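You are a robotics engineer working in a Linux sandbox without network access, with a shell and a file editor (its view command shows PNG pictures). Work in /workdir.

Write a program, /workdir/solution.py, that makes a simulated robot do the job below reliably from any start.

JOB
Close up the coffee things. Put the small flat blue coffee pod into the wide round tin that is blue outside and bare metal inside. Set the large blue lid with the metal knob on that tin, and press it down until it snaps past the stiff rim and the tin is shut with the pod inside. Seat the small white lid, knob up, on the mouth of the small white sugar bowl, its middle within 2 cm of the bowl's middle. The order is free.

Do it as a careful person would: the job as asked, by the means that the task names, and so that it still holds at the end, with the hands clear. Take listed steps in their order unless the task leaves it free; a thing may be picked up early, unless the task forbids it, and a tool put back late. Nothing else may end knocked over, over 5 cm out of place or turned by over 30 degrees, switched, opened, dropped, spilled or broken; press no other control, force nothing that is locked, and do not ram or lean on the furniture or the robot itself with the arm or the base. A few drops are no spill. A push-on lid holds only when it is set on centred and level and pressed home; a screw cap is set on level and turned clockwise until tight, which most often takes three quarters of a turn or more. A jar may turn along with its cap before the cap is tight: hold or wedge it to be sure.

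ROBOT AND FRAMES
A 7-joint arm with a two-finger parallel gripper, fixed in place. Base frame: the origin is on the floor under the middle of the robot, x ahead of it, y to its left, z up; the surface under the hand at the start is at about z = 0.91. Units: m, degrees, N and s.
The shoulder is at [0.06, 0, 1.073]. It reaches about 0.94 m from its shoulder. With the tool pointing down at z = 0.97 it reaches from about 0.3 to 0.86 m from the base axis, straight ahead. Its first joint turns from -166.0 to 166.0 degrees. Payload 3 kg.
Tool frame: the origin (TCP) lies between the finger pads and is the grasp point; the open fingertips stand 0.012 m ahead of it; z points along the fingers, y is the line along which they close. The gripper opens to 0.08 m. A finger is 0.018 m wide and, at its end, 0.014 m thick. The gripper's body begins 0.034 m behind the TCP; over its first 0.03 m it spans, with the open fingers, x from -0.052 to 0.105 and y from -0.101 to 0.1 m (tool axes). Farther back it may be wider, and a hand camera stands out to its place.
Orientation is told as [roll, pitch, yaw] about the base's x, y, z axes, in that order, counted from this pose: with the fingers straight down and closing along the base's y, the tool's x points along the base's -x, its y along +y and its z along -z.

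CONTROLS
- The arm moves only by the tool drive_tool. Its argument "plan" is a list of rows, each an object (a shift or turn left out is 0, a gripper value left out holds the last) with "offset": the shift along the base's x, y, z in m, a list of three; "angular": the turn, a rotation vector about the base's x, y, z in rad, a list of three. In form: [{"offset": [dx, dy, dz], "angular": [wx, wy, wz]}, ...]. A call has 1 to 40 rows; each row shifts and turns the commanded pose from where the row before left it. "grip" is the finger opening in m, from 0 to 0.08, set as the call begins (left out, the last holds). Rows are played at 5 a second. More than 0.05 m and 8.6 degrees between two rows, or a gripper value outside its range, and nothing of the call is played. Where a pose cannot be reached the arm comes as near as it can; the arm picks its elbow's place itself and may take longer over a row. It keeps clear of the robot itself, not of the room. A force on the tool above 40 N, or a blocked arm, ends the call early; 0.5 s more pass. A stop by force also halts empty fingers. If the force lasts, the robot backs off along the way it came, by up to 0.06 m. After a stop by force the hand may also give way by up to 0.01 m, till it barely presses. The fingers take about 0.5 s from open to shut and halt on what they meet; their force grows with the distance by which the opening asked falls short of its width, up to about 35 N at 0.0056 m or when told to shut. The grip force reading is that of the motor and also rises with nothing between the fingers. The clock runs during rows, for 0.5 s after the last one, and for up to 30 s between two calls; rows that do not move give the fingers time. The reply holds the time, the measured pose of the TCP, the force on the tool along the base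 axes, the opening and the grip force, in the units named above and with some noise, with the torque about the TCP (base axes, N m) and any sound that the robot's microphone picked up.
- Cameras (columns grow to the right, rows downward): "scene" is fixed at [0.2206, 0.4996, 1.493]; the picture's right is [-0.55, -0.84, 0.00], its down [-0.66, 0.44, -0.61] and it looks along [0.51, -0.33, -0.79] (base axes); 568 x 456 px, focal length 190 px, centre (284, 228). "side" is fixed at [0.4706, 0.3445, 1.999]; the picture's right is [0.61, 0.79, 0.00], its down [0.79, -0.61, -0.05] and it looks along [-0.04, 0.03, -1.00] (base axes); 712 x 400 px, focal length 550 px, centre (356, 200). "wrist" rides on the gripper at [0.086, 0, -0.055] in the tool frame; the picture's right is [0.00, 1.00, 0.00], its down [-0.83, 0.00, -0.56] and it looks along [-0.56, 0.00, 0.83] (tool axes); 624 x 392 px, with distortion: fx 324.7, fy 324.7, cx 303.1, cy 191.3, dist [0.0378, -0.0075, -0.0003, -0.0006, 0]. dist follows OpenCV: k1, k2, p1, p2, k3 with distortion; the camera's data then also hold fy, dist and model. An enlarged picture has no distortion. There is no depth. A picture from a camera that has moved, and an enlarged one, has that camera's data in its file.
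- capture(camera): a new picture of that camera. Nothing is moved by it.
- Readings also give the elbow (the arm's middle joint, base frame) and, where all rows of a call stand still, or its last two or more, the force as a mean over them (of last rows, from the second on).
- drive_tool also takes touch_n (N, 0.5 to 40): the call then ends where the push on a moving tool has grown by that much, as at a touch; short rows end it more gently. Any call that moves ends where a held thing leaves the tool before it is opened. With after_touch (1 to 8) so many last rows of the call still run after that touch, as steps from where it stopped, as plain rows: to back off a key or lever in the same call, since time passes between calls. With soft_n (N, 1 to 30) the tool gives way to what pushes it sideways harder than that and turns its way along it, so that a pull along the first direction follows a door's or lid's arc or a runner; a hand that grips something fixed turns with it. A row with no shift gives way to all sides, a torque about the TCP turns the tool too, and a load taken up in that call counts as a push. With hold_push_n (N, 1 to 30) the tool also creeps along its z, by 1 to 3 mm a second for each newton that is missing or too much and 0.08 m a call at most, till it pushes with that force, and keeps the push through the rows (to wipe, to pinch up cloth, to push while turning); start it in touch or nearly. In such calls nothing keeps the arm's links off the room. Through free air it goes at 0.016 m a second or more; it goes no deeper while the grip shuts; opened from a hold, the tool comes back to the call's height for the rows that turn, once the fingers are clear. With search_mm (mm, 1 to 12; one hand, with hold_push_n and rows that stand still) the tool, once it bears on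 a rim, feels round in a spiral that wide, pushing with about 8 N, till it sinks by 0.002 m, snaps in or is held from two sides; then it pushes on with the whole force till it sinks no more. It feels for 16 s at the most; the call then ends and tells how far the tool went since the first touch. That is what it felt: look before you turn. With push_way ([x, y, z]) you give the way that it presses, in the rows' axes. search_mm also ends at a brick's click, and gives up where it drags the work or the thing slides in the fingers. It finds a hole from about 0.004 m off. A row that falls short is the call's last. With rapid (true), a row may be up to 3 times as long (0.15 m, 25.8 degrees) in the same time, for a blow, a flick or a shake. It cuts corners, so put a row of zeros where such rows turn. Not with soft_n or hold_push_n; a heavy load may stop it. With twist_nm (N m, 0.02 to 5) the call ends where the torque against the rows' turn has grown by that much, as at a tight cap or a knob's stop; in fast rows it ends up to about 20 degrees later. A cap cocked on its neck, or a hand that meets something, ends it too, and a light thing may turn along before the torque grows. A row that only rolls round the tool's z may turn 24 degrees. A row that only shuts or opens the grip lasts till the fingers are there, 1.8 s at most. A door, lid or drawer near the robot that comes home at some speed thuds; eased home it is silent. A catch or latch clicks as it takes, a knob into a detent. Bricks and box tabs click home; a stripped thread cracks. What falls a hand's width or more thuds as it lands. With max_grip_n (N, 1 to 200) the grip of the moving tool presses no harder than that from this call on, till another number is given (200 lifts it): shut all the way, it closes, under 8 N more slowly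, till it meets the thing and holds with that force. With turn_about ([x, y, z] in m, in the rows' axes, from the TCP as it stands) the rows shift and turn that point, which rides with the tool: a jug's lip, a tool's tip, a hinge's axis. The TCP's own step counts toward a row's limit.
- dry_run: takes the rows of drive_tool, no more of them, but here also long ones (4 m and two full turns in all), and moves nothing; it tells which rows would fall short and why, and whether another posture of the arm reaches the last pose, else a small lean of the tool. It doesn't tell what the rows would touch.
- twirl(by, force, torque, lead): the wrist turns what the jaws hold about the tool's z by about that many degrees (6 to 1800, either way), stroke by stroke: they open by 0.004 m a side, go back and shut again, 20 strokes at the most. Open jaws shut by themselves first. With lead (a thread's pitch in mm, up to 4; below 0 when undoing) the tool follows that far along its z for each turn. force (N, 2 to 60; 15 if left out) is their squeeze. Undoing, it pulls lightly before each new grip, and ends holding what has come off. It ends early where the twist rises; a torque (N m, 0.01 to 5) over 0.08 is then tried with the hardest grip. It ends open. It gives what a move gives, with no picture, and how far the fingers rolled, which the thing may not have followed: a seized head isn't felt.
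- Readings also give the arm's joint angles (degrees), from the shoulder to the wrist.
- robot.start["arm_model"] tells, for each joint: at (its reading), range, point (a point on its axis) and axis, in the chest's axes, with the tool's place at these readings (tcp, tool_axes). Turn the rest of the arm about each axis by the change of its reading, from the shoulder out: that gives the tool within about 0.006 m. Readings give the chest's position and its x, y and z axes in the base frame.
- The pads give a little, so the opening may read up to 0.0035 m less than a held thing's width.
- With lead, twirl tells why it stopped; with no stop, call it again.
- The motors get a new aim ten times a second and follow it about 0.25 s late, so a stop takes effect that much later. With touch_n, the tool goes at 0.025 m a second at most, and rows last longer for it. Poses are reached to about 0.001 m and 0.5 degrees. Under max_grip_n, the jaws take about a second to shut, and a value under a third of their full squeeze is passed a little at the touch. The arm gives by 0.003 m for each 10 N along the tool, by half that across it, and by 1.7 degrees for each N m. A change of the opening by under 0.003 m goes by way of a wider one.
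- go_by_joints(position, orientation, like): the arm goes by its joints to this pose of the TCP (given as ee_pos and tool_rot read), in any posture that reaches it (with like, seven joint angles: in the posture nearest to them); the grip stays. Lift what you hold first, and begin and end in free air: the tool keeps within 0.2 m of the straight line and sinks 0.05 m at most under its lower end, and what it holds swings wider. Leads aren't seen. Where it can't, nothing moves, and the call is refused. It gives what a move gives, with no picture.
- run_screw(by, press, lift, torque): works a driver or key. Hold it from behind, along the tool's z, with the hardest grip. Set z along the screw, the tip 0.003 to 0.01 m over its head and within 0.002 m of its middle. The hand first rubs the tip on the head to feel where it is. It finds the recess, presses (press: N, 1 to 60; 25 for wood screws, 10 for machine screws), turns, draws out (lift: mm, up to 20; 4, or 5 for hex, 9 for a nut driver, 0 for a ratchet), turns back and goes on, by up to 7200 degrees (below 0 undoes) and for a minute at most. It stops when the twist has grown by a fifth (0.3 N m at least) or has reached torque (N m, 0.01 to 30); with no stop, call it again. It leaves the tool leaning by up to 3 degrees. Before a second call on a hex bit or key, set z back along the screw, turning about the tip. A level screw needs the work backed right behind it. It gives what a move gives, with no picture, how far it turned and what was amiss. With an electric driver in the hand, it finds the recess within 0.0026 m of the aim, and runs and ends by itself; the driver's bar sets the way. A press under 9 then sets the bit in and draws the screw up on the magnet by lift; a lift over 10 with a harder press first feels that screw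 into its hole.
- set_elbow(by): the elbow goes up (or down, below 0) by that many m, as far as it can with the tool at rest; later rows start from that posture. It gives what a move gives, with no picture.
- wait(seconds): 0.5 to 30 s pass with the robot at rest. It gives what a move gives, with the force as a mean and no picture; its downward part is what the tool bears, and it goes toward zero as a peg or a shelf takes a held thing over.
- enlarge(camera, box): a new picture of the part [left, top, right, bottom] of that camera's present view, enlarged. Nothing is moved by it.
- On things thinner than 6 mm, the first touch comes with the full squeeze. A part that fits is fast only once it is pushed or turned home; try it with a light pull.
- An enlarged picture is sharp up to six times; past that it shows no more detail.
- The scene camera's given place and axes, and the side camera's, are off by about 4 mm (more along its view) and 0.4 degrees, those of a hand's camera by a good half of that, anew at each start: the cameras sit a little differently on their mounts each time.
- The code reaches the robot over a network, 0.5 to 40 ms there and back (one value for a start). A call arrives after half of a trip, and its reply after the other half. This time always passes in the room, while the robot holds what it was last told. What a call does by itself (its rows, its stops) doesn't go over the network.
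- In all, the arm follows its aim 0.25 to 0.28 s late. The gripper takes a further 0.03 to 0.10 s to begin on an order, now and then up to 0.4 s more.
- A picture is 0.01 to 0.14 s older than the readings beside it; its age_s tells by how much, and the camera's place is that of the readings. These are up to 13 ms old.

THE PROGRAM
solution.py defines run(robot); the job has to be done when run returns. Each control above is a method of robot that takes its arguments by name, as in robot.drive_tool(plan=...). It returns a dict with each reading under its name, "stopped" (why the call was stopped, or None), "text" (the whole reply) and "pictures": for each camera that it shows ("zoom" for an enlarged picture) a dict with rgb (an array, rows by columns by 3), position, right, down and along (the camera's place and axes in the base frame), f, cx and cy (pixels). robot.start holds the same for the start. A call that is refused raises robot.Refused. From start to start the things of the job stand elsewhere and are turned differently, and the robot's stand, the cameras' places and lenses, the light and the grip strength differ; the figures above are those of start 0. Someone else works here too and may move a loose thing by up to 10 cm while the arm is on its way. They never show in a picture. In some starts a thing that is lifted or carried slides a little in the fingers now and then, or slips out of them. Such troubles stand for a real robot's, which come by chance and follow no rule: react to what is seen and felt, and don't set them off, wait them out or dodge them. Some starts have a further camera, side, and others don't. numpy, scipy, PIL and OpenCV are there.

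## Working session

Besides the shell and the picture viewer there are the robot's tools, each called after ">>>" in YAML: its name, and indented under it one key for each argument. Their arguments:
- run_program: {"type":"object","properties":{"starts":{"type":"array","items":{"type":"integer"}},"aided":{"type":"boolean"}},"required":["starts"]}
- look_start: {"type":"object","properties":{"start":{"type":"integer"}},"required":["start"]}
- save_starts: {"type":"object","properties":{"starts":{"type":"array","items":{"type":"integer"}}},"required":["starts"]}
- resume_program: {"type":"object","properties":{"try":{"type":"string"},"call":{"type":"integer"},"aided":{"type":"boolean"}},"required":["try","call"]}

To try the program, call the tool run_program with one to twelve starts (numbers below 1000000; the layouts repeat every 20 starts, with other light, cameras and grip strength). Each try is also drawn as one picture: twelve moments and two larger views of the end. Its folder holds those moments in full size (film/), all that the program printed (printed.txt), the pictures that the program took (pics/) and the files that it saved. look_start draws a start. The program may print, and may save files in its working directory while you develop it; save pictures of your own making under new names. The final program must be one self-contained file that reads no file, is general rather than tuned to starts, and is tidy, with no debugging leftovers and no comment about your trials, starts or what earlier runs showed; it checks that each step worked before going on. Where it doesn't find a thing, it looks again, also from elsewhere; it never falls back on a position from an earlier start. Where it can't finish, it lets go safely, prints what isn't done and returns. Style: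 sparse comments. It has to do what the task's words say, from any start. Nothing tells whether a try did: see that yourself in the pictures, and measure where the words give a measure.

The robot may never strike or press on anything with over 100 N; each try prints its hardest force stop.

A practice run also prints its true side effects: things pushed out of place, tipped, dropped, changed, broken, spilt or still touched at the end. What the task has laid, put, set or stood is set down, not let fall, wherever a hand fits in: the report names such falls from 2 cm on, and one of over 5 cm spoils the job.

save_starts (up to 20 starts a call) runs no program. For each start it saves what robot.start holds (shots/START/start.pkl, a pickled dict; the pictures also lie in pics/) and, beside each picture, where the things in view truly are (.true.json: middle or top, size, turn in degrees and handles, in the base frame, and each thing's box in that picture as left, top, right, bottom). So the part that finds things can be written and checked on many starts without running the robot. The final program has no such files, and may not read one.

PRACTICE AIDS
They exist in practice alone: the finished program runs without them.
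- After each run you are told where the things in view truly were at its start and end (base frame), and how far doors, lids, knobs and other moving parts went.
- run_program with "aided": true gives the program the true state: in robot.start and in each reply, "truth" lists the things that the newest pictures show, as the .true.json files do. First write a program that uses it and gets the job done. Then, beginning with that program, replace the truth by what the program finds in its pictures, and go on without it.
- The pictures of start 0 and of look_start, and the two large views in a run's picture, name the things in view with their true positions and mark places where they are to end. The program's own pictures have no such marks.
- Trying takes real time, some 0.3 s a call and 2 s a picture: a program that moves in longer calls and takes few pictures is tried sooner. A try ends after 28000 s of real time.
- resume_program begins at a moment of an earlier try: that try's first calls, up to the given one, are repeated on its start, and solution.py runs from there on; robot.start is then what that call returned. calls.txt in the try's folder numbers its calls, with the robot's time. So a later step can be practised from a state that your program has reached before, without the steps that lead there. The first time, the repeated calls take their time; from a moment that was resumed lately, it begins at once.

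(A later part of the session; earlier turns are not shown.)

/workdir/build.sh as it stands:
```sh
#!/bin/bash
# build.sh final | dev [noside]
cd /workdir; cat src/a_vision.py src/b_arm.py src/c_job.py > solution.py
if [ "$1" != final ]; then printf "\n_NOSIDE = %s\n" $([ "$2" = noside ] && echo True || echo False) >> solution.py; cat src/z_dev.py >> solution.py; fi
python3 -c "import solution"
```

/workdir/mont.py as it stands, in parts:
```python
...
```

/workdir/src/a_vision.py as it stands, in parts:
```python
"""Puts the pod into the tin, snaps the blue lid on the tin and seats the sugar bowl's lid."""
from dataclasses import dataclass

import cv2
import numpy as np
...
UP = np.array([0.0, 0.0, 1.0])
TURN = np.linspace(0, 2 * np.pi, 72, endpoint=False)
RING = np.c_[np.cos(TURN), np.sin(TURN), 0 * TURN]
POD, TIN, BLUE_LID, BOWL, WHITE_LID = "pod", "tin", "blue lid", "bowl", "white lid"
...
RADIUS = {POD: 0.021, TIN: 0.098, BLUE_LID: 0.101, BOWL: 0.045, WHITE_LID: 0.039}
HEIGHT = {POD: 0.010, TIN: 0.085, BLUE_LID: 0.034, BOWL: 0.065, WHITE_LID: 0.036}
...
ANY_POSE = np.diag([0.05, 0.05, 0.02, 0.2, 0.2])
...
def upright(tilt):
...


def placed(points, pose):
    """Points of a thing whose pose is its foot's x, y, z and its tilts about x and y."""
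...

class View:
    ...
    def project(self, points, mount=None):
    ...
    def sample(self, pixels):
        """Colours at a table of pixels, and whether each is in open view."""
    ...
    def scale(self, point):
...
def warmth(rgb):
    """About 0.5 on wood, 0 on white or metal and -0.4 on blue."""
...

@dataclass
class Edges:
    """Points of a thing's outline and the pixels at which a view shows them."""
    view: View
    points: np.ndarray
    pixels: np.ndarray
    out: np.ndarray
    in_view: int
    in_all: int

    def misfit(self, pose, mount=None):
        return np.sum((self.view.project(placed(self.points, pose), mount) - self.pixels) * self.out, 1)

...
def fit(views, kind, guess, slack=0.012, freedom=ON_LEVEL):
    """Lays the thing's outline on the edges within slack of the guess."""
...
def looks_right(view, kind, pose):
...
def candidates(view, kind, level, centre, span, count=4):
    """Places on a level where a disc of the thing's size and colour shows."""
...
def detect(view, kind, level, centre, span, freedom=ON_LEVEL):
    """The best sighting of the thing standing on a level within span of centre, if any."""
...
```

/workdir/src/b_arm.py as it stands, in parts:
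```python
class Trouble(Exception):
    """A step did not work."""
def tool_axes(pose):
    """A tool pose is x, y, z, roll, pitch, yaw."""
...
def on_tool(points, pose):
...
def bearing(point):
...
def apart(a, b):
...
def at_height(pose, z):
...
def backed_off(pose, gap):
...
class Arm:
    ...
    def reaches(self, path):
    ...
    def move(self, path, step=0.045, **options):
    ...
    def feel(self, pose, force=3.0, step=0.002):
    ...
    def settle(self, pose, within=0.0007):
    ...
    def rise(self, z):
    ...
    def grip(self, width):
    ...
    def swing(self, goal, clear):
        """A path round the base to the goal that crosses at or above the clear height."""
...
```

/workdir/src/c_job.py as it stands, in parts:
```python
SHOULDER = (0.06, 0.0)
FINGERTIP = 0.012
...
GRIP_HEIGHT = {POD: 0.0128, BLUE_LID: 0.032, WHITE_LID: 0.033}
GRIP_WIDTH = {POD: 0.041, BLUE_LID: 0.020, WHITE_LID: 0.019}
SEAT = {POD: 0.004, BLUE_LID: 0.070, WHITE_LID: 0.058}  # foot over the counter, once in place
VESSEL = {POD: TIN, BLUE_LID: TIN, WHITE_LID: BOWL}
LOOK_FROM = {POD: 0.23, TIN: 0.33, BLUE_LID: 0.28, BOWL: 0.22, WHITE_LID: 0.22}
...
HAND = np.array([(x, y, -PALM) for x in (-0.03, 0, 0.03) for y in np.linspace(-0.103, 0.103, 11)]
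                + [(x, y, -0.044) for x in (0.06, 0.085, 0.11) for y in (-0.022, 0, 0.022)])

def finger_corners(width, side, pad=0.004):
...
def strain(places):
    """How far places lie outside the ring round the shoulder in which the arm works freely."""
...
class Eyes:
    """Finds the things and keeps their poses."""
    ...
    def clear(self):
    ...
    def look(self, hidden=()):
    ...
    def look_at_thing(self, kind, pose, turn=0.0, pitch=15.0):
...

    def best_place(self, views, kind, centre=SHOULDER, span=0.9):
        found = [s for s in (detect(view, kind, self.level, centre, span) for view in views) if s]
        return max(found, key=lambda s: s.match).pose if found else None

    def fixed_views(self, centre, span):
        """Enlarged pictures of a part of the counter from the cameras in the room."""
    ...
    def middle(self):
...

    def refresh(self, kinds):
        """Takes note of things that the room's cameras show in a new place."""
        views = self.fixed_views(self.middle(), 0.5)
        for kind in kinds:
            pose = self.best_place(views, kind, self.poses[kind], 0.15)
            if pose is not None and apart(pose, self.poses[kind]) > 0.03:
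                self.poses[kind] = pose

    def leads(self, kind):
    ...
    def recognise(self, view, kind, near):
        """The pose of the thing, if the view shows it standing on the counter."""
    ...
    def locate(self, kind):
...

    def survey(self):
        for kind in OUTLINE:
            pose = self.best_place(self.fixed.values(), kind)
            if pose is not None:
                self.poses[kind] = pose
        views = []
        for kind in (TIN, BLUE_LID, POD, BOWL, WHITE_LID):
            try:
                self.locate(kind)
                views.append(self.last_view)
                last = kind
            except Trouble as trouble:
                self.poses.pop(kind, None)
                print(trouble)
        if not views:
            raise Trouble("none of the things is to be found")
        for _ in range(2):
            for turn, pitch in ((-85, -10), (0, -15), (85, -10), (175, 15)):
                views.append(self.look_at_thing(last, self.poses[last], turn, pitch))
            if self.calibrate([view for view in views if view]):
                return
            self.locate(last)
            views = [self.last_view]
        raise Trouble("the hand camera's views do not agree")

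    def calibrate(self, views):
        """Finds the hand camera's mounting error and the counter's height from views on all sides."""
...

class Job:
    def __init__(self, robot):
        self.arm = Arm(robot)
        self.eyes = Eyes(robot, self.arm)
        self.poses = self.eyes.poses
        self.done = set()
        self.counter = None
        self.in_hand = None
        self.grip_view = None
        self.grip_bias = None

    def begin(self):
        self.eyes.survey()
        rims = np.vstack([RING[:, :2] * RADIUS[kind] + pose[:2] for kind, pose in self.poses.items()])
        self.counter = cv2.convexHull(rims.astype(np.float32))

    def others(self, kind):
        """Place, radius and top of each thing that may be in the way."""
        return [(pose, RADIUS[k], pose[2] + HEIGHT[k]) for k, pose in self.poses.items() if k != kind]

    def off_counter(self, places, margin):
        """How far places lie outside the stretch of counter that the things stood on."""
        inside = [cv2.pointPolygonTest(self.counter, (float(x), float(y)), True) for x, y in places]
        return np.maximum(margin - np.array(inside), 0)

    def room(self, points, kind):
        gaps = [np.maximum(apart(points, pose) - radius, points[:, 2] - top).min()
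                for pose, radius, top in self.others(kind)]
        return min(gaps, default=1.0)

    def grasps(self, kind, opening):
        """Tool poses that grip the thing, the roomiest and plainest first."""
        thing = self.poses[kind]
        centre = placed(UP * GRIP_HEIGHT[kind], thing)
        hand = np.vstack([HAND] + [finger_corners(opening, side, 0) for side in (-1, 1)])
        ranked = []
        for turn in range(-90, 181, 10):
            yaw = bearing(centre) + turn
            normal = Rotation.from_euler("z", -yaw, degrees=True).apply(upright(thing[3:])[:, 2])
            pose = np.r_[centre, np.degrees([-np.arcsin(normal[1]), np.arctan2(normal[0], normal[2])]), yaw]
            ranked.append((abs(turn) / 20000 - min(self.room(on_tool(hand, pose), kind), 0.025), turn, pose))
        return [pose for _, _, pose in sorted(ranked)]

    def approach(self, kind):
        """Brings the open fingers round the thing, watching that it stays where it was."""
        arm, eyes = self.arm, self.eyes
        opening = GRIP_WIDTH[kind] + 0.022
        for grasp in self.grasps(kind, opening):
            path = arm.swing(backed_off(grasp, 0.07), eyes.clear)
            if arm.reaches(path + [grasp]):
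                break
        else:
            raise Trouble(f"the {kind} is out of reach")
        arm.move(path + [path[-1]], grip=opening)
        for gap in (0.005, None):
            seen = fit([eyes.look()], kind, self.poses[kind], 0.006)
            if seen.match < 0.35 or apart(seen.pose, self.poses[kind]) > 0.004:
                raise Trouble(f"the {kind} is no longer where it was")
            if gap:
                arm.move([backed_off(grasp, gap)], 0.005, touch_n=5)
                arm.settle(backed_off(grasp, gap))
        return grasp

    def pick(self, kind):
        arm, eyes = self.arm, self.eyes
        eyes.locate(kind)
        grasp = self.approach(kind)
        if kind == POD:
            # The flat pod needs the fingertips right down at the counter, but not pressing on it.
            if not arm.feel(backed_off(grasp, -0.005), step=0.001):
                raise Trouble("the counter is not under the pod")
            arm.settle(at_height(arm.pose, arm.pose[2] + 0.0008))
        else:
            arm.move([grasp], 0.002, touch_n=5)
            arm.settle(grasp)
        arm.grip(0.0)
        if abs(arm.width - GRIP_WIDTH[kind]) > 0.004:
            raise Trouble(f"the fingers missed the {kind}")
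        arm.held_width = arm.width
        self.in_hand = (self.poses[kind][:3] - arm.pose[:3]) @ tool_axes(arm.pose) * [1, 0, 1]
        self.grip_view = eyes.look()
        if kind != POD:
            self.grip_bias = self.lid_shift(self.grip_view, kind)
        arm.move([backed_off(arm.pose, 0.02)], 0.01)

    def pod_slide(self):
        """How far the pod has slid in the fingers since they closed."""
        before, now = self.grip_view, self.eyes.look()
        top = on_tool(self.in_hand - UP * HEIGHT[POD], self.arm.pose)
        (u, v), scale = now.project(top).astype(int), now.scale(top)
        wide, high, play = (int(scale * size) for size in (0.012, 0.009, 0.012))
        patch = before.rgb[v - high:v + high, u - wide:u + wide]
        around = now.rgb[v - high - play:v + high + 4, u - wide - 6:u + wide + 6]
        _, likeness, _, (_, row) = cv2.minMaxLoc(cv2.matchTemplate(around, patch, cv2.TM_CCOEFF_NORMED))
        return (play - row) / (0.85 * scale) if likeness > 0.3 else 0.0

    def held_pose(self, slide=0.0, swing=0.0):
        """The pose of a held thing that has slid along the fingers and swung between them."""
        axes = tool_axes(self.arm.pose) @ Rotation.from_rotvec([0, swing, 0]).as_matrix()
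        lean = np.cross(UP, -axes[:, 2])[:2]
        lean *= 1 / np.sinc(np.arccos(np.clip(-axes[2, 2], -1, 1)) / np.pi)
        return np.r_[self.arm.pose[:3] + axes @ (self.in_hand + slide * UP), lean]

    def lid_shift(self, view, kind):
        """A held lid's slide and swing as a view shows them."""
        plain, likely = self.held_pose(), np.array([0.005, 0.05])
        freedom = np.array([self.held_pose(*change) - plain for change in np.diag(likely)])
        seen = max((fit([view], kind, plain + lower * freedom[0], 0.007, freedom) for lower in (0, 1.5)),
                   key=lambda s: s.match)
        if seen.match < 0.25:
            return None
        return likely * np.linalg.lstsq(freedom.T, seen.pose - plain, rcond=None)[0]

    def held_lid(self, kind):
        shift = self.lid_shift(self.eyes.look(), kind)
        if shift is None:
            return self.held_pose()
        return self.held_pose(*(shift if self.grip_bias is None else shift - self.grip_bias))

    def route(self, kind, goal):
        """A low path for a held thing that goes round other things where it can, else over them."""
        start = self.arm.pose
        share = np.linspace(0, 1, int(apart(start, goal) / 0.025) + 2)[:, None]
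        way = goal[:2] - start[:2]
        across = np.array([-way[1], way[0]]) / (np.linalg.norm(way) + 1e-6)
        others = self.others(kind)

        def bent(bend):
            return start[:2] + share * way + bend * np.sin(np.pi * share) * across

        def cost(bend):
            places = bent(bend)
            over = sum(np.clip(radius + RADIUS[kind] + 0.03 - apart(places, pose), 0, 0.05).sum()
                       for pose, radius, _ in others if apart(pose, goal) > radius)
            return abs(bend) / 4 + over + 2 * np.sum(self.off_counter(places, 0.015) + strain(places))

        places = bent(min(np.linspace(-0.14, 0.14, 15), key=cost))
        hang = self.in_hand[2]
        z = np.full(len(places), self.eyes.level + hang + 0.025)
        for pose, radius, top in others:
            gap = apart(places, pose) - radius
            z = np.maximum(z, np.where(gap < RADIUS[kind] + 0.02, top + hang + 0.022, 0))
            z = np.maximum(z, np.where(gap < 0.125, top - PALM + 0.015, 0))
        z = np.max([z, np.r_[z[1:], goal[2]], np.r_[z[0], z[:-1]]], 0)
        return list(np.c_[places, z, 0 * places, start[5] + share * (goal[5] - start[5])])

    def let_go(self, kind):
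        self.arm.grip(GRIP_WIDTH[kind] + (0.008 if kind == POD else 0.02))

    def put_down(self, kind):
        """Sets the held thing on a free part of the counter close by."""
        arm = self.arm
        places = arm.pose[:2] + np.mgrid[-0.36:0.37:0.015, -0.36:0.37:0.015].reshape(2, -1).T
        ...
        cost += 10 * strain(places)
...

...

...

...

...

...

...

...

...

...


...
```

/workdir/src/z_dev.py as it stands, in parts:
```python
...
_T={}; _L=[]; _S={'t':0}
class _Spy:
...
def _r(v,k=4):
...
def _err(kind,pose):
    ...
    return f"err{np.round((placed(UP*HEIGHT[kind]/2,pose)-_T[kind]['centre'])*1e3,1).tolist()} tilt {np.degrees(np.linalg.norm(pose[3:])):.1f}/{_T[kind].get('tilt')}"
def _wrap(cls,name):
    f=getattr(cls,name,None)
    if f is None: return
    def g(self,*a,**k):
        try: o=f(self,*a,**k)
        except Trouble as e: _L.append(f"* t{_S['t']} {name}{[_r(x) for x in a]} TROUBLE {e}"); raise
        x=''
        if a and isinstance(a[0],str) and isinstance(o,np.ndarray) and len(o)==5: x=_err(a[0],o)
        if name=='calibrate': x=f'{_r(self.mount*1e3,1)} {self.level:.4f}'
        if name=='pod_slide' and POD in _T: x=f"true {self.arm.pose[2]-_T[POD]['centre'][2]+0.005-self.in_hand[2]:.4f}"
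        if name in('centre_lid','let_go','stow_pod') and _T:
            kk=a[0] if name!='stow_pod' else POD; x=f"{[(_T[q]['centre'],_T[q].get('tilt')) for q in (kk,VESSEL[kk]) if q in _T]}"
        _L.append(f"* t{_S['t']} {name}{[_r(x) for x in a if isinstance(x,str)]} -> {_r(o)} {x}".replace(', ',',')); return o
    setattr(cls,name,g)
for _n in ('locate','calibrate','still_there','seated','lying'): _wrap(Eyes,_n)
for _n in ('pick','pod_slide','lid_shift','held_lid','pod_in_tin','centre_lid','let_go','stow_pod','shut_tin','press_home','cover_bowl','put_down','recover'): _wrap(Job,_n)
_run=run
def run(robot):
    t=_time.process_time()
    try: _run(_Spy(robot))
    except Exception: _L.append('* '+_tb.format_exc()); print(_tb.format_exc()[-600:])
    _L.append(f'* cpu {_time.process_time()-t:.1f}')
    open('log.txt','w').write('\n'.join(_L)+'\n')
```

View /tmp/m.png

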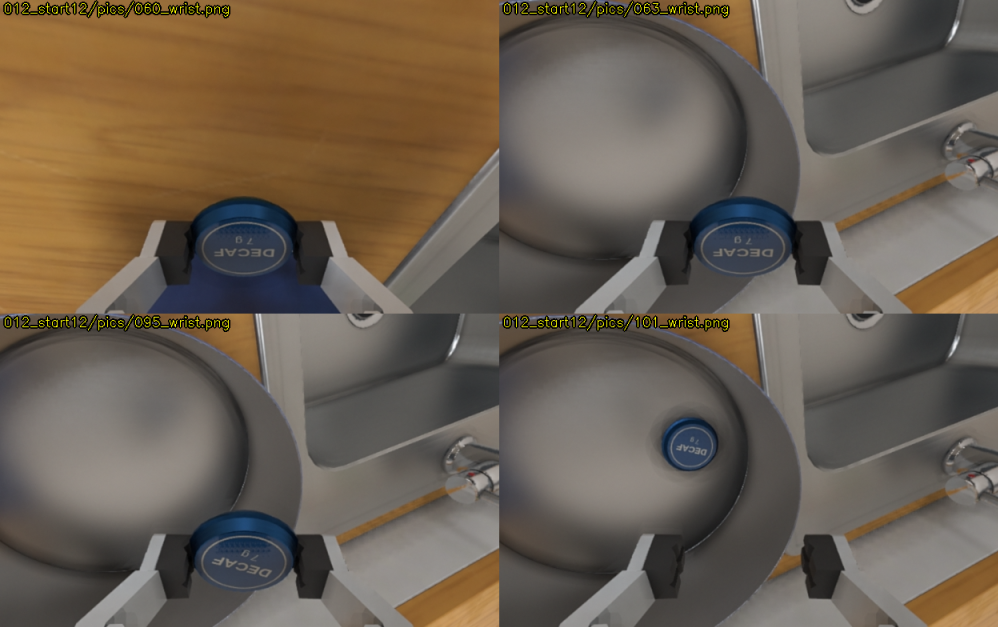

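```bash
cd /workdir && cp -r src src_v1 && python3 - <<'EOF'
c=open('src/c_job.py').read()
head=c[:c.index('class Job:')]
head=head.replace('''                + [(x, y, -0.044) for x in (0.06, 0.085, 0.11) for y in (-0.022, 0, 0.022)])''',
'''                + [(x, y, -0.043) for x in (-0.053, 0.06, 0.083, 0.106) for y in (-0.024, 0, 0.024)])''')
head=head.replace('''    def best_place(self, views, kind, centre=SHOULDER, span=0.9):''','''    def look_round(self, kind):
        sides = ((-85, -10), (0, -15), (85, -10), (175, 15))
        views = [self.look_at_thing(kind, self.poses[kind], turn, pitch) for turn, pitch in sides]
        return [view for view in views if view]

    def best_place(self, views, kind, centre=SHOULDER, span=0.9):''')
head=head.replace('''            for turn, pitch in ((-85, -10), (0, -15), (85, -10), (175, 15)):
                views.append(self.look_at_thing(last, self.poses[last], turn, pitch))
            if self.calibrate([view for view in views if view]):
''','''            if self.calibrate(views + self.look_round(last)):
''')
head=head.replace('''    def refresh(self, kinds):
        """Takes note of things that the room's cameras show in a new place."""
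        views = self.fixed_views(self.middle(), 0.5)
        for kind in kinds:
            pose = self.best_place(views, kind, self.poses[kind], 0.15)
            if pose is not None and apart(pose, self.poses[kind]) > 0.03:
                self.poses[kind] = pose
''','''    def moved(self, handled):
        """The other things that the room's cameras show in a new place, which is noted."""
        views, moved = self.fixed_views(self.middle(), 0.45), {}
        for kind, before in self.poses.items():
            if kind != handled and self.on_counter(kind):
                pose = self.best_place(views, kind, before, 0.13)
                if pose is not None and apart(pose, before) > 0.03:
                    moved[kind] = pose
        self.poses.update(moved)
        return moved

    def on_counter(self, kind):
        return self.poses[kind][2] < self.level + 0.003
''')
head=head.replace('''    def survey(self):''','''    def perched(self, kind):
        """Looks for a lid that lies tilted or on another thing, and notes its pose."""
        near = self.poses[kind]
        view = self.look_at_thing(kind, near)
        if view is None or self.recognise(view, kind, near) is not None:
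            return False
        views = [view] + self.look_round(kind)
        tilts = np.vstack([[0, 0], 0.45 * RING[::12, :2]])
        found = [fit(views, kind, np.r_[guess[:3], tilt], 0.3 * RADIUS[kind], ANY_POSE)
                 for height in (0.02, 0.05, 0.07, 0.09)
                 for guess in candidates(view, kind, self.level + height, near, 0.13, 2) for tilt in tilts]
        found = [s for s in found if s.match > 0.4 and s.shown > 0.5 and looks_right(view, kind, s.pose)]
        if found:
            self.poses[kind] = max(found, key=lambda s: s.match).pose
        return bool(found) and not self.on_counter(kind)

    def confirm(self, kind, hidden=(), within=0.004):
        """Makes sure that the hand camera shows the thing where it should be."""
        seen = fit([self.look(hidden)], kind, self.poses[kind], 1.5 * within)
        if seen.match < 0.3 or apart(seen.pose, self.poses[kind]) > within:
            raise Trouble(f"the {kind} is not where it should be")

    def tin_floor(self, view):
        """The areas of the tin's floor on which a view shows blue, and on which it shows wood."""
        floor = np.array([RING * r for r in np.arange(0.003, 0.092, 0.002)])
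        rgb, seen = view.sample(view.project(placed(floor + UP * HEIGHT[POD], self.poses[TIN])))
        areas, warm = seen * np.linalg.norm(floor, axis=2) * 0.002 * TURN[1], warmth(rgb)
        return areas[warm < -0.2].sum(), areas[warm > 0.32].sum()

    def pod_in_tin(self, view):
        blue, wood = np.array(self.tin_floor(view)) / (np.pi * RADIUS[POD] ** 2)
        return 0.15 < blue < 2 and wood < 0.5

    def confirm_tin(self, hidden):
        """As confirm, from close over the tin, where its rim may have no contrast."""
        view = self.look(hidden)
        seen = fit([view], TIN, self.poses[TIN], 0.008)
        if sum(self.tin_floor(view)) > 0.0004 or seen.match > 0.3 and apart(seen.pose, self.poses[TIN]) > 0.004:
            raise Trouble("the tin is not where it should be")

    def survey(self):''')
job='''class Job:
    TRIES = 7

    def __init__(self, robot):
        self.arm = Arm(robot)
        self.eyes = Eyes(robot, self.arm)
        self.poses = self.eyes.poses
        self.counter = None
        self.obstacles = []
        self.baulked = []
        self.failures = 0
        self.hold = None

    def begin(self):
        self.eyes.survey()
        rims = np.vstack([RING[:, :2] * RADIUS[kind] + pose[:2] for kind, pose in self.poses.items()])
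        self.counter = cv2.convexHull(rims.astype(np.float32))

    def others(self, kind):
        """Place, radius and top of each thing that may be in the way."""
        return self.obstacles + [(pose, RADIUS[k], pose[2] + HEIGHT[k]) for k, pose in self.poses.items() if k != kind]

    def off_counter(self, places, margin):
        """How far places lie outside the stretch of counter that the things stood on."""
        inside = [cv2.pointPolygonTest(self.counter, (float(x), float(y)), True) for x, y in places]
        return np.maximum(margin - np.array(inside), 0)

    def room(self, kind, pose):
        """The gap between other things and the hand, open round this one."""
        hand = on_tool(np.vstack([HAND] + [finger_corners(OPENING[kind], side, 0) for side in (-1, 1)]), pose)
        gaps = [np.maximum(apart(hand, place) - radius, hand[:, 2] - top).min()
                for place, radius, top in self.others(kind)]
        return min(gaps + [hand[:len(HAND), 2].min() - self.eyes.level])

    def grasps(self, kind, thing, leans, handy=0.0):
        """Tool poses that grip the thing, with their leans, the roomiest and plainest first."""
        ranked = []
        for lean, turn in product(leans, range(-90, 181, 10)):
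            centre = placed(UP * (GRIP_HEIGHT[kind] + 0.0001 * abs(lean)), thing)
            yaw = bearing(centre) + turn
            x, y, z = Rotation.from_euler("z", -yaw, degrees=True).apply(upright(thing[3:])[:, 2])
            pose = np.r_[centre, -np.degrees(np.arcsin(y)), np.degrees(np.arctan2(x, z)) + lean, yaw]
            room = self.room(kind, pose)
            cost = abs(turn - handy) / 20000 + abs(lean) / 500 - min(room, 0.025) + 30 * max(0.005 - room, 0)
            cost += 0.1 * sum(apart(pose, old) < 0.01 and np.all(np.abs(pose - old)[4:] < (6, 25))
                              for old in self.baulked)
            ranked.append((cost, pose, lean))
        return [entry[1:] for entry in sorted(ranked, key=lambda entry: entry[0])]

    def approach(self, kind):
        """Brings the open fingers round the thing, watching that it stays where it was."""
        arm, eyes = self.arm, self.eyes
        for grasp, lean in self.grasps(kind, self.poses[kind], (0, -12, -24, 35)):
            path = arm.swing(backed_off(grasp, 0.07), eyes.clear)
            if arm.reaches(path + [grasp]):
                break
        else:
            raise Trouble(f"the {kind} is out of reach")
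        arm.move(path + [path[-1]], grip=OPENING[kind])
        if eyes.on_counter(kind):
            eyes.confirm(kind)
        if arm.feel(backed_off(grasp, 0.005), force=5, step=0.005):
            self.baulked.append(grasp)
            raise Trouble(f"the hand met something on its way to the {kind}")
        arm.settle(backed_off(grasp, 0.005))
        if VESSEL[kind] in eyes.moved(kind):
            raise Trouble(f"the {VESSEL[kind]} has been moved")
        if eyes.on_counter(kind):
            eyes.confirm(kind)
        return grasp, lean

    def pick(self, kind):
        arm, eyes, thing = self.arm, self.eyes, self.poses[kind]
        grasp, lean = self.approach(kind)
        if kind == POD:
            # The flat pod needs the fingertips right down at the counter, but not pressing on it.
            if not arm.feel(backed_off(grasp, -0.006), step=0.001):
                raise Trouble("the counter is not under the pod")
            arm.settle(at_height(arm.pose, arm.pose[2] + 0.0008))
        elif not arm.feel(grasp):
            arm.settle(grasp)
        arm.grip(0.0)
        if abs(arm.width - GRIP_WIDTH[kind]) > 0.004:
            self.let_go(kind)
            raise Trouble(f"the fingers missed the {kind}")
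        arm.held_width = arm.width
        foot = thing[:3] - arm.pose[:3]
        self.hold = Hold(kind, foot @ tool_axes(arm.pose) * [1, 0, 1], -foot @ upright(thing[3:])[:, 2], lean, eyes.look())
        if kind != POD:
            self.hold.bias = self.lid_shift(self.hold.view)
        arm.move([backed_off(arm.pose, 0.02)], 0.01)
        if lean or not eyes.on_counter(kind):
            raise Trouble(f"the {kind} lay badly and is put down for a better grip")

    def pod_slide(self):
        """How far the pod has slid in the fingers since they closed."""
        before, now = self.hold.view, self.eyes.look()
        top = on_tool(self.hold.foot - UP * HEIGHT[POD], self.arm.pose)
        (u, v), scale = now.project(top).astype(int), now.scale(top)
        wide, high, play = (int(scale * size) for size in (0.012, 0.009, 0.012))
        patch = before.rgb[v - high:v + high, u - wide:u + wide]
        around = now.rgb[v - high - play:v + high + 4, u - wide - 6:u + wide + 6]
        _, likeness, _, (_, row) = cv2.minMaxLoc(cv2.matchTemplate(around, patch, cv2.TM_CCOEFF_NORMED))
        return (play - row) / (0.85 * scale) if likeness > 0.3 else 0.0

    def held_pose(self, slide=0.0, swing=0.0):
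        """The pose of a held thing that has slid along the fingers and swung between them."""
        axes = tool_axes(self.arm.pose) @ Rotation.from_rotvec([0, swing, 0]).as_matrix()
        tilt = np.cross(UP, -axes[:, 2])[:2] / np.sinc(np.arccos(np.clip(-axes[2, 2], -1, 1)) / np.pi)
        return np.r_[self.arm.pose[:3] + axes @ (self.hold.foot + slide * UP), tilt]

    def held_bulk(self):
        """The space that the held thing may fill, so that it can be left out of a view."""
        rings = [RING * (RADIUS[self.hold.kind] + 0.003) + UP * h for h in (-0.005, 0.013)]
        return [placed(np.vstack(rings), self.held_pose())]

    def lid_shift(self, view):
        """The held lid's slide and swing as a view shows them."""
        plain, likely = self.held_pose(), np.array([0.005, 0.05])
        freedom = np.array([self.held_pose(*change) - plain for change in np.diag(likely)])
        seen = max((fit([view], self.hold.kind, plain + lower * freedom[0], 0.007, freedom) for lower in (0, 1.5)),
                   key=lambda s: s.match)
        if seen.match < 0.25:
            return self.hold.bias
        return likely * np.linalg.lstsq(freedom.T, seen.pose - plain, rcond=None)[0]

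    def held_lid(self):
        return self.held_pose(*np.subtract(self.lid_shift(self.eyes.look()), self.hold.bias))

    def route(self, goal):
        """A low path for the held thing that goes round other things where it can, else over them."""
        start, hold = self.arm.pose, self.hold
        share = np.linspace(0, 1, int(max(apart(start, goal) / 0.025, abs(goal[5] - start[5]) / 12)) + 2)[:, None]
        way = goal[:2] - start[:2]
        across = np.array([-way[1], way[0]]) / (np.linalg.norm(way) + 1e-6)
        others = self.others(hold.kind)

        def bent(bend):
            return start[:2] + share * way + bend * np.sin(np.pi * share) * across

        def cost(bend):
            places = bent(bend)
            over = sum(np.clip(radius + RADIUS[hold.kind] + 0.03 - apart(places, place), 0, 0.05).sum()
                       for place, radius, _ in others if min(apart(place, goal), apart(place, start)) > radius)
            return abs(bend) / 4 + over + 2 * np.sum(self.off_counter(places, 0.015) + strain(places))

        places = bent(min(np.linspace(-0.14, 0.14, 15), key=cost))
        path = np.c_[places, 0 * places, 0 * share + hold.lean, start[5] + share * (goal[5] - start[5])]
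        hands = np.array([on_tool(HAND, pose) for pose in path])
        z = np.full(len(path), self.eyes.level + hold.hang + 0.02)
        for place, radius, top in others:
            z = np.maximum(z, (apart(places, place) < radius + RADIUS[hold.kind] + 0.02) * (top + hold.hang + 0.022))
            z = np.maximum(z, np.max((apart(hands, place) < radius + 0.02) * (top - hands[..., 2] + 0.015), 1))
        path[:, 2] = np.max([z, np.r_[z[1:], goal[2]], np.r_[z[0], z[:-1]]], 0)
        return list(path)

    def let_go(self, kind):
        self.hold = None
        self.arm.grip(GRIP_WIDTH[kind] + 0.008 if kind == POD else OPENING[kind])

    def free_places(self):
        """Tool poses that stand the held thing on a free part of the counter, the nearest first."""
        here, kind = self.arm.pose, self.hold.kind
        places = here[:2] + np.mgrid[-0.36:0.37:0.015, -0.36:0.37:0.015].reshape(2, -1).T
        cost = apart(places, here) + 10 * (self.off_counter(places, RADIUS[kind]) + strain(places))
        for place, radius, _ in self.others(kind):
            cost += 30 * np.maximum(radius + max(RADIUS[kind] + 0.025, 0.07) - apart(places, place), 0)
        for place in places[np.argsort(cost)[:30]]:
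            thing = np.r_[place, self.eyes.level, 0, 0]
            for pose, _ in self.grasps(kind, thing, [self.hold.lean], here[5] - bearing(here))[:9:3]:
                if self.room(kind, pose) > 0.005:
                    yield pose

    def put_down(self):
        arm, kind = self.arm, self.hold.kind
        self.eyes.moved(kind)
        for goal in self.free_places():
            path = self.route(goal)
            if arm.reaches(path + [goal]):
                break
        else:
            raise Trouble(f"there is no room to put the {kind} down")
        arm.move(path, 0.03)
        if not arm.feel(at_height(goal, goal[2] - 0.008), step=0.003) or arm.pose[2] > goal[2] + 0.016:
            self.obstacles.append((goal, 0.03, arm.pose[2] - self.hold.hang))
            raise Trouble(f"there is no free counter under the {kind}")
        self.poses[kind] = np.r_[goal[:2], self.eyes.level, 0, 0]
        self.let_go(kind)

    def dips(self):
        """Tool poses low in the tin. The hand is wider than the tin, so it leans and dips one end in."""
        tin = self.poses[TIN]
        first = 1 if bearing(self.poses.get(BLUE_LID, tin)) < bearing(tin) else -1
        for turn, side in product((20, 40, 0, 60, 80), (first, -first)):
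            yaw = bearing(tin) - side * turn
            offset = Rotation.from_euler("z", yaw, degrees=True).apply([-0.012, side * 0.040, 0.034])
            yield np.r_[tin[:3] + offset, side * 22, 8, yaw]

    def stow_pod(self):
        self.eyes.locate(TIN)
        if not self.eyes.pod_in_tin(self.eyes.last_view):
            self.lay_pod()
            if not self.eyes.pod_in_tin(self.eyes.look()):
                raise Trouble("the pod does not show in the tin")
        self.poses.pop(POD, None)

    def lay_pod(self):
        arm, eyes = self.arm, self.eyes
        for dip in self.dips():
            over = at_height(dip, eyes.clear)
            if arm.reaches(arm.swing(over, eyes.clear) + [dip]):
                break
        else:
            raise Trouble("the tin is out of reach")
        eyes.locate(POD)
        self.pick(POD)
        path = self.route(over)
        low = next(i for i, pose in enumerate(path) if pose[2] > eyes.level + HEIGHT[TIN])
        arm.move(path[:low], 0.04)
        if self.failures < 3 and self.pod_slide() > 0.002:
            raise Trouble("the pod has slid in the fingers")
        for pose, share in zip(path[low:], np.linspace(0, 1, len(path) - low)):
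            pose[3:5] = share * over[3:5]
            pose[2] = max(pose[2], over[2] - 0.015 * (1 - share))
        arm.move(path[low:], 0.045)
        eyes.confirm_tin(self.held_bulk())
        arm.move([at_height(dip, dip[2] + 0.025)], 0.03)
        if arm.feel(dip, step=0.005) and arm.pose[2] > dip[2] + 0.015:
            raise Trouble("the hand does not get into the tin")
        self.poses[POD] = np.r_[dip[:2], eyes.level, 0, 0]
        self.let_go(POD)
        arm.move([over, over], 0.02)

    def take_lid(self, kind):
        """Carries a lid to just over its vessel and gives the middle of that one's rim."""
        arm, eyes = self.arm, self.eyes
        if not (self.failures and kind in self.poses and eyes.perched(kind)):
            eyes.locate(VESSEL[kind])
            eyes.locate(kind)
        self.pick(kind)
        rim = self.poses[VESSEL[kind]][:3] + UP * HEIGHT[VESSEL[kind]]
        for turn in (arm.pose[5] - bearing(arm.pose), 0, 90, -80, 170):
            path = self.route(np.r_[rim + UP * (self.hold.hang + 0.022), 0, 0, bearing(rim) + turn])
            if arm.reaches(path + [backed_off(path[-1], -0.04)]):
                arm.move(path + [path[-1]], 0.035)
                return rim
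        raise Trouble(f"the {VESSEL[kind]} is out of reach")

    def centre_lid(self, foot):
        """Moves the hand so that the held lid is level, with its foot at the given point."""
        arm, lid = self.arm, self.held_lid()
        undo = upright(-lid[3:])
        turned = undo @ tool_axes(arm.pose) @ np.diag([-1.0, 1.0, -1.0])
        goal = np.r_[foot + undo @ (arm.pose[:3] - lid[:3]),
                     Rotation.from_matrix(turned).as_euler("xyz", degrees=True)[:2], arm.pose[5]]
        arm.move([goal], 0.005, touch_n=4)
        arm.settle(goal, 0.0005)

    def lower_lid(self, rim):
        """Lowers the held lid until it bears, and checks that it has sunk over the rim all round."""
        arm, kind = self.arm, self.hold.kind
        for _ in range(2):
            self.centre_lid(rim + 0.006 * UP)
            touched = arm.feel(at_height(arm.pose, arm.pose[2] - 0.028), force=4)
            lid = self.held_lid()
            if touched and lid[2] + RADIUS[kind] * np.linalg.norm(lid[3:]) < rim[2] - SUNK[kind]:
                self.poses[kind] = np.r_[lid[:2], self.eyes.level + SEAT[kind], 0, 0]
                return
            arm.rise(arm.pose[2] + 0.035)
        raise Trouble(f"the {kind} does not go on the {VESSEL[kind]}")

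    def check_lid(self, kind):
        seat = self.poses[kind]
        view = self.eyes.look_at_thing(kind, seat, pitch=25)
        seen = view and detect(view, kind, seat[2], seat, 0.03)
        if not seen or apart(seen.pose, self.poses[VESSEL[kind]]) > 0.012:
            raise Trouble(f"the {kind} does not show on the {VESSEL[kind]}")

    def shut_tin(self):
        self.lower_lid(self.take_lid(BLUE_LID))
        self.arm.feel(backed_off(self.arm.pose, -0.02), force=15, step=0.005)
        self.let_go(BLUE_LID)
        self.press_home()
        self.check_lid(BLUE_LID)

    def press_home(self):
        """Presses with a fingertip on either side of the knob, so that rising cannot pull the lid."""
        arm, lid = self.arm, self.poses[BLUE_LID]
        shut = np.r_[lid[:2], lid[2] + LID_PLATE + FINGERTIP, 0, 0, arm.pose[5]]
        arm.move([backed_off(shut, 0.012)], 0.01)
        for force in (18, 30):
            touched = arm.feel(backed_off(shut, -0.03), force)
            proud = arm.pose[2] - shut[2]
            arm.move([backed_off(shut, 0.012)], 0.01)
            if touched and arm.snapped and abs(proud) < 0.005:
                return
        raise Trouble("the blue lid has not snapped shut")

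    def cover_bowl(self):
        rim = self.take_lid(WHITE_LID)
        self.eyes.confirm(BOWL, self.held_bulk())
        self.lower_lid(rim)
        self.let_go(WHITE_LID)
        self.check_lid(WHITE_LID)

    def free_hand(self, anywhere):
        arm, hold = self.arm, self.hold
        if hold and not arm.held_width:
            self.poses[hold.kind] = np.r_[arm.pose[:2], self.eyes.level, 0, 0]
            self.hold = None
        elif hold and anywhere:
            arm.feel(at_height(arm.pose, self.eyes.level + hold.hang - 0.008), step=0.003)
            self.poses[hold.kind] = self.held_pose()
            self.let_go(hold.kind)
        elif hold:
            if abs(arm.pose[3]) > 10:
                arm.rise(self.eyes.clear)
            self.put_down()
        arm.rise(self.eyes.clear)

    def recover(self):
        """Sets down what the hand holds and lifts it clear."""
        for anywhere in (False, False, False, True, True):
            try:
                return self.free_hand(anywhere)
            except Trouble as trouble:
                print(f"Freeing the hand: {trouble}")

    def manage(self, step):
        for self.failures in range(self.TRIES):
            try:
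                step()
                return True
            except Trouble as trouble:
                print(f"Setback: {trouble}")
                self.recover()
        return False


def run(robot):
    job = Job(robot)
    ready = job.manage(job.begin)
    stowed = ready and job.manage(job.stow_pod)
    shut = stowed and job.manage(job.shut_tin)
    covered = ready and job.manage(job.cover_bowl)
    for part, done in (("pod in the tin", stowed), ("tin shut", shut), ("lid on the sugar bowl", covered)):
        print(f"{'Done' if done else 'NOT done'}: {part}")
'''
head=head.replace('''SEAT = {POD: 0.004, BLUE_LID: 0.070, WHITE_LID: 0.058}  # foot over the counter, once in place
''','''OPENING = {kind: width + 0.021 for kind, width in GRIP_WIDTH.items()}
SEAT = {BLUE_LID: 0.070, WHITE_LID: 0.058}  # a lid's foot over the counter, once in place
SUNK = {BLUE_LID: 0.004, WHITE_LID: 0.002}  # the least by which it is then under the rim
LID_PLATE = 0.0186  # the blue lid's height beside its knob
''')
head+='''@dataclass
class Hold:
    """A thing in the fingers: its foot in the tool frame and how far under the TCP it stands."""
    kind: str
    foot: np.ndarray
    hang: float
    lean: float
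    view: View
    bias: tuple = (0.0, 0.0)


'''
open('src/c_job.py','w').write(head+job)
a=open('src/a_vision.py').read()
a=a.replace("from dataclasses import dataclass\n","from dataclasses import dataclass\nfrom itertools import product\n")
open('src/a_vision.py','w').write(a)
z=open('src/z_dev.py').read()
z=z[:z.index("def _wrap")]+'''def _wrap(cls,name):
    f=getattr(cls,name,None)
    if f is None: return
    def g(self,*a,**k):
        hk=self.hold.kind if getattr(self,'hold',None) else None
        try: o=f(self,*a,**k)
        except Trouble as e: _L.append(f"* t{_S['t']} {name}{[_r(x) for x in a if isinstance(x,str)]} TROUBLE {e}"); raise
        x=''
        if a and isinstance(a[0],str) and isinstance(o,np.ndarray) and len(o)==5: x=_err(a[0],o)
        if name=='held_lid': x=hk+' '+_err(hk,o)
        if name=='perched': x=str(_r(self.poses[a[0]]))+_err(a[0],self.poses[a[0]])
        if name=='moved':
            if not o: return o
            x=' '.join(q+_err(q,p) for q,p in o.items())
        if name=='tin_floor': x=str(np.round(np.array(o)*1e4,2))
        if name=='calibrate': x=f'{_r(self.mount*1e3,1)} {self.level:.4f}'
        if name=='pod_slide' and POD in _T: x=f"true {self.arm.pose[2]-_T[POD]['centre'][2]+0.005-self.hold.hang:.4f}"
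        if name in('centre_lid','let_go','check_lid') and _T:
            kk=hk or a[0]; x=f"{[(_T[q]['centre'],_T[q].get('tilt')) for q in (kk,VESSEL[kk]) if q in _T]}"
        _L.append(f"* t{_S['t']} {name}{[_r(x) for x in a if isinstance(x,str)]} -> {_r(o)} {x}".replace(', ',',')); return o
    setattr(cls,name,g)
for _n in ('locate','calibrate','perched','moved','tin_floor','confirm','confirm_tin'): _wrap(Eyes,_n)
for _n in ('pick','pod_slide','lid_shift','held_lid','centre_lid','let_go','stow_pod','shut_tin','press_home','cover_bowl','put_down','recover','check_lid'): _wrap(Job,_n)
_run=run
def run(robot):
    t=_time.process_time()
    try: _run(_Spy(robot))
    except Exception: _L.append('* '+_tb.format_exc()); print(_tb.format_exc()[-600:])
    _L.append(f'* cpu {_time.process_time()-t:.1f}')
    open('log.txt','w').write('\\n'.join(_L)+'\\n')
_print=print
def print(s):
    if not s.startswith('Done'): _print(s)
'''
open('src/z_dev.py','w').write(z)
EOF
./build.sh dev
```

```text
(no output)
```

>>> run_program:
  starts: [3,12,13,14,15,16]
  aided: true

```text
start 3: the program ran to its end; ended at 124 s after 139 calls; force stops 0; side effects: none; picture: runs/013_start3/film.png
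truly, at the start (base frame, m): decaf pod middle [0.375, 0.706, 0.915], turned 136.0 degrees; biscuit tin middle [0.45, 0.561, 0.952], turned -130.0 degrees; sugar bowl lid middle [0.467, 0.149, 0.928], turned 98.0 degrees; sugar bowl middle [0.506, 0.332, 0.942], turned 162.0 degrees
truly, at the end (base frame, m): decaf pod middle [0.415, 0.592, 0.919], turned -165.0 degrees; biscuit tin middle [0.451, 0.561, 0.952], turned -130.0 degrees; sugar bowl lid middle [0.505, 0.332, 0.986], turned 113.0 degrees; sugar bowl middle [0.506, 0.332, 0.942], turned 162.0 degrees; lid middle [0.451, 0.561, 0.997], turned -117.0 degrees; sponge middle [0.778, 0.226, 0.926]
truly, parts that move: tap lever turns from 0 (shut) to 40 (open) degrees: -0 at the start, -0 to -0 on the way, -0 at the end; tap spout turns from 0 (shut) to 60 (open) degrees: 0 at the start, 0 to 0 on the way, 0 at the end

start 12: the program ran to its end; ended at 119 s after 135 calls; force stops 0; side effects: none; picture: runs/013_start12/film.png
truly, at the start (base frame, m): decaf pod middle [0.425, 0.392, 0.915], turned -17.0 degrees; biscuit tin middle [0.424, 0.674, 0.952], turned 31.0 degrees; sugar bowl lid middle [0.44, 0.202, 0.928], turned -117.0 degrees; sugar bowl middle [0.304, 0.304, 0.942], turned 4.0 degrees
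truly, at the end (base frame, m): decaf pod middle [0.387, 0.702, 0.919], turned -65.0 degrees; biscuit tin middle [0.424, 0.674, 0.952], turned 31.0 degrees; sugar bowl lid middle [0.304, 0.304, 0.986], turned -97.0 degrees; sugar bowl middle [0.304, 0.304, 0.942], turned 4.0 degrees; lid middle [0.424, 0.674, 0.997], turned -110.0 degrees
truly, parts that move: tap spout turns from 0 (shut) to 60 (open) degrees: 0 at the start, 0 to 0 on the way, 0 at the end; spray bottle trigger turns from 0 (shut) to 20 (open) degrees: -0 at the start, -0 to -0 on the way, -0 at the end; tap lever turns from 0 (shut) to 40 (open) degrees: -0 at the start, -0 to -0 on the way, -0 at the end

start 13: the program ran to its end; ended at 142 s after 152 calls; force stops 0; side effects: none; picture: runs/013_start13/film.png
truly, at the start (base frame, m): decaf pod middle [0.247, 0.346, 0.915], turned 161.0 degrees; biscuit tin middle [0.426, 0.612, 0.952], turned -43.0 degrees; sugar bowl lid middle [0.394, 0.322, 0.928], turned 17.0 degrees; sugar bowl middle [0.173, 0.431, 0.942], turned -103.0 degrees
truly, at the end (base frame, m): decaf pod middle [0.389, 0.641, 0.919], turned 147.0 degrees; biscuit tin middle [0.427, 0.612, 0.952], turned -43.0 degrees; sugar bowl lid middle [0.173, 0.432, 0.986], turned 47.0 degrees; sugar bowl middle [0.173, 0.431, 0.942], turned -103.0 degrees; lid middle [0.427, 0.612, 0.999], turned -106.0 degrees; tap spout middle [0.182, 0.91, 1.182], turned to 0.0 degrees (shut 0.0, open 60.0)
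truly, parts that move: tap spout turns from 0 (shut) to 60 (open) degrees: 0 at the start, 0 to 0 on the way, 0 at the end; tap lever turns from 0 (shut) to 40 (open) degrees: -0 at the start, -0 to -0 on the way, -0 at the end; sink unit cupboard door turns from 0 (shut) to 94 (open) degrees: 0 at the start, 0 to 0 on the way, 0 at the end
Setback: the pod is not where it should be

start 14: the program ran to its end; ended at 134 s after 153 calls; force stops 0; side effects: none; picture: runs/013_start14/film.png
truly, at the start (base frame, m): decaf pod middle [0.204, 0.538, 0.915], turned 174.0 degrees; biscuit tin middle [0.412, 0.623, 0.952], turned -175.0 degrees; sugar bowl lid middle [0.453, 0.122, 0.928], turned -165.0 degrees; sugar bowl middle [0.324, 0.294, 0.942], turned -18.0 degrees; lid middle [0.576, 0.335, 0.927], turned -135.0 degrees
truly, at the end (base frame, m): decaf pod middle [0.373, 0.652, 0.919], turned 136.0 degrees; biscuit tin middle [0.412, 0.624, 0.952], turned -175.0 degrees; sugar bowl lid middle [0.323, 0.296, 0.986], turned -153.0 degrees; sugar bowl middle [0.324, 0.294, 0.942], turned -18.0 degrees; lid middle [0.412, 0.624, 0.997], turned -109.0 degrees
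truly, parts that move: tap spout turns from 0 (shut) to 60 (open) degrees: 0 at the start, 0 to 0 on the way, 0 at the end; tap lever turns from 0 (shut) to 40 (open) degrees: -0 at the start, -0 to -0 on the way, -0 at the end
Setback: the white lid is not where it should be

start 15: the program ran to its end; ended at 49 s after 66 calls; force stops 0; side effects: none; picture: runs/013_start15/film.png
truly, at the start (base frame, m): decaf pod middle [0.368, 0.145, 0.915], turned -25.0 degrees; biscuit tin middle [0.816, 0.153, 0.952], turned 121.0 degrees; sugar bowl lid middle [0.452, -0.02, 0.928], turned 141.0 degrees; sugar bowl middle [0.576, -0.067, 0.942], turned -99.0 degrees
truly, at the end (base frame, m): decaf pod middle [0.368, 0.145, 0.915], turned -25.0 degrees; biscuit tin middle [0.816, 0.153, 0.952], turned 121.0 degrees; sugar bowl lid middle [0.452, -0.02, 0.928], turned 141.0 degrees; sugar bowl middle [0.576, -0.067, 0.942], turned -99.0 degrees
truly, parts that move: spray bottle trigger turns from 0 (shut) to 20 (open) degrees: -0 at the start, -0 to -0 on the way, -0 at the end; tap spout turns from 0 (shut) to 60 (open) degrees: 0 at the start, 0 to 0 on the way, 0 at the end; tap lever turns from 0 (shut) to 40 (open) degrees: -0 at the start, -0 to -0 on the way, -0 at the end
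back (most recent call last):
  File "solution.py", line 1003, in run
    try: _run(_Spy(robot))
         ~~~~^^^^^^^^^^^^^
  File "solution.py", line 937, in run
    ready = job.manage(job.begin)
  File "solution.py", line 927, in manage
    step()
    ~~~~^^
  File "solution.py", line 610, in begin
    self.eyes.survey()
    ~~~~~~~~~~~~~~~~^^
  File "solution.py", line 545, in survey
    print(trouble)
    ~~~~~^^^^^^^^^
  File "solution.py", line 1009, in print
    if not s.startswith('Done'): _print(s)
           ^^^^^^^^^^^^
AttributeError: 'Trouble' object has no attribute 'startswith'

start 16: the program ran to its end; ended at 118 s after 138 calls; force stops 0; side effects: none; picture: runs/013_start16/film.png
truly, at the start (base frame, m): decaf pod middle [0.348, 0.427, 0.915], turned 42.0 degrees; biscuit tin middle [0.453, 0.642, 0.952], turned 152.0 degrees; sugar bowl lid middle [0.462, 0.209, 0.928], turned 61.0 degrees; sugar bowl middle [0.329, 0.312, 0.942], turned -28.0 degrees
truly, at the end (base frame, m): decaf pod middle [0.414, 0.673, 0.919], turned 35.0 degrees; biscuit tin middle [0.452, 0.643, 0.952], turned 152.0 degrees; sugar bowl lid middle [0.33, 0.313, 0.986], turned 80.0 degrees; sugar bowl middle [0.329, 0.312, 0.942], turned -28.0 degrees; lid middle [0.452, 0.643, 0.997], turned -108.0 degrees
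truly, parts that move: tap spout turns from 0 (shut) to 60 (open) degrees: 0 at the start, 0 to 0 on the way, 0 at the end; tap lever turns from 0 (shut) to 40 (open) degrees: -0 at the start, -0 to -0 on the way, -0 at the end
```

```bash
cd /workdir && sed -i "s/if not s.startswith('Done')/if not str(s).startswith('Done')/" src/z_dev.py && head -14 runs/013_start15/log.txt | cut -c1-170; grep -h -A3 "TROUBLE" runs/013_start1[34]/log.txt | grep '^\*' | cut -c1-150; grep -hE "locate\['(pod|white)" runs/013_start1[34]/log.txt | cut -c1-120; python3 mont.py /tmp/m.png 2 1 $(ls runs/013_start15/pics/*wrist.png | sed -n 2,3p)
```

```text
  1 dry_run would fall short: row 4, 5 (row 4: the arm is stretched; short by 0.029 m and 1.0 degrees; no clear posture re
  2 dry_run would fall short: row 5 (row 5: the arm is stretched; short by 0.03 m and 1.0 degrees; no clear posture reache
  4 drive n9 {'grip': 0.08} t3.0 [0.7339,0.1332,1.1878] [0.0,-4.9,10.5] F-0.1 g0.0801 J[12,21,-1,74,0,80,1] 
  5 capture 
  6 enlarge 
  7 enlarge 
  8 dry_run would fall short: row 1 (row 1: the arm is stretched; short by 0.047 m and 13.0 degrees; no clear posture reac
  9 dry_run would fall short: row 1 (row 1: the arm is stretched; short by 0.006 m and 2.0 degrees; no clear posture reach
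  11 drive n2 {'grip': 0.08} t4.2 [0.7211,0.1354,1.1891] [0.0,-5.0,10.5] F0.4 g0.0801 J[12,18,0,78,0,79,1] 
  12 capture 
  13 enlarge 
  14 enlarge 
  15 dry_run would fall short: row 1, 2 (row 1: the arm is stretched; short by 0.006 m and 1.0 degrees; no clear posture re
  16 dry_run would fall short: row 1 (row 1: the arm is stretched; short by 0.007 m and 2.0 degrees; no clear posture reach
* t44.0 confirm['pod'] TROUBLE the pod is not where it should be
* t44.0 pick['pod'] TROUBLE the pod is not where it should be
* t44.0 stow_pod[] TROUBLE the pod is not where it should be
* t45.6 recover[] -> None 
* t107.0 confirm['white lid'] TROUBLE the white lid is not where it should be
* t107.0 pick['white lid'] TROUBLE the white lid is not where it should be
* t107.0 cover_bowl[] TROUBLE the white lid is not where it should be
* t108.5 recover[] -> None 
* t8.8 locate['pod'] -> [0.2457,0.3437,0.91,0.0,0.0] err[-1.3,-2.3,0.0] tilt 0.0/0
* t12.9 locate['white lid'] -> [0.3923,0.3199,0.91,0.0,0.0] err[-1.7,-2.1,0.0] tilt 0.0/0
* t36.1 locate['pod'] -> [0.2465,0.345,0.91,0.0,0.0] err[-0.5,-1.0,-0.0] tilt 0.0/0
* t54.8 locate['pod'] -> [0.232,0.2515,0.91,0.0,0.0] err[0.0,-0.5,-0.0] tilt 0.0/0
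* t121.2 locate['white lid'] -> [0.3937,0.3212,0.91,0.0,0.0] err[-0.3,-0.8,-0.0] tilt 0.0/0
* t8.5 locate['pod'] -> [0.2035,0.5384,0.91,0.0,0.0] err[-0.5,0.4,0.0] tilt 0.0/0
* t12.9 locate['white lid'] -> [0.4517,0.1231,0.91,0.0,0.0] err[-1.3,1.1,0.0] tilt 0.0/0
* t37.2 locate['pod'] -> [0.2037,0.5386,0.9094,0.0,0.0] err[-0.3,0.6,-0.6] tilt 0.0/0
* t100.8 locate['white lid'] -> [0.452,0.122,0.9094,0.0,0.0] err[-1.0,0.0,-0.6] tilt 0.0/0
* t114.9 locate['white lid'] -> [0.4813,0.1892,0.9094,0.0,0.0] err[0.3,1.2,-0.6] tilt 0.0/0
```

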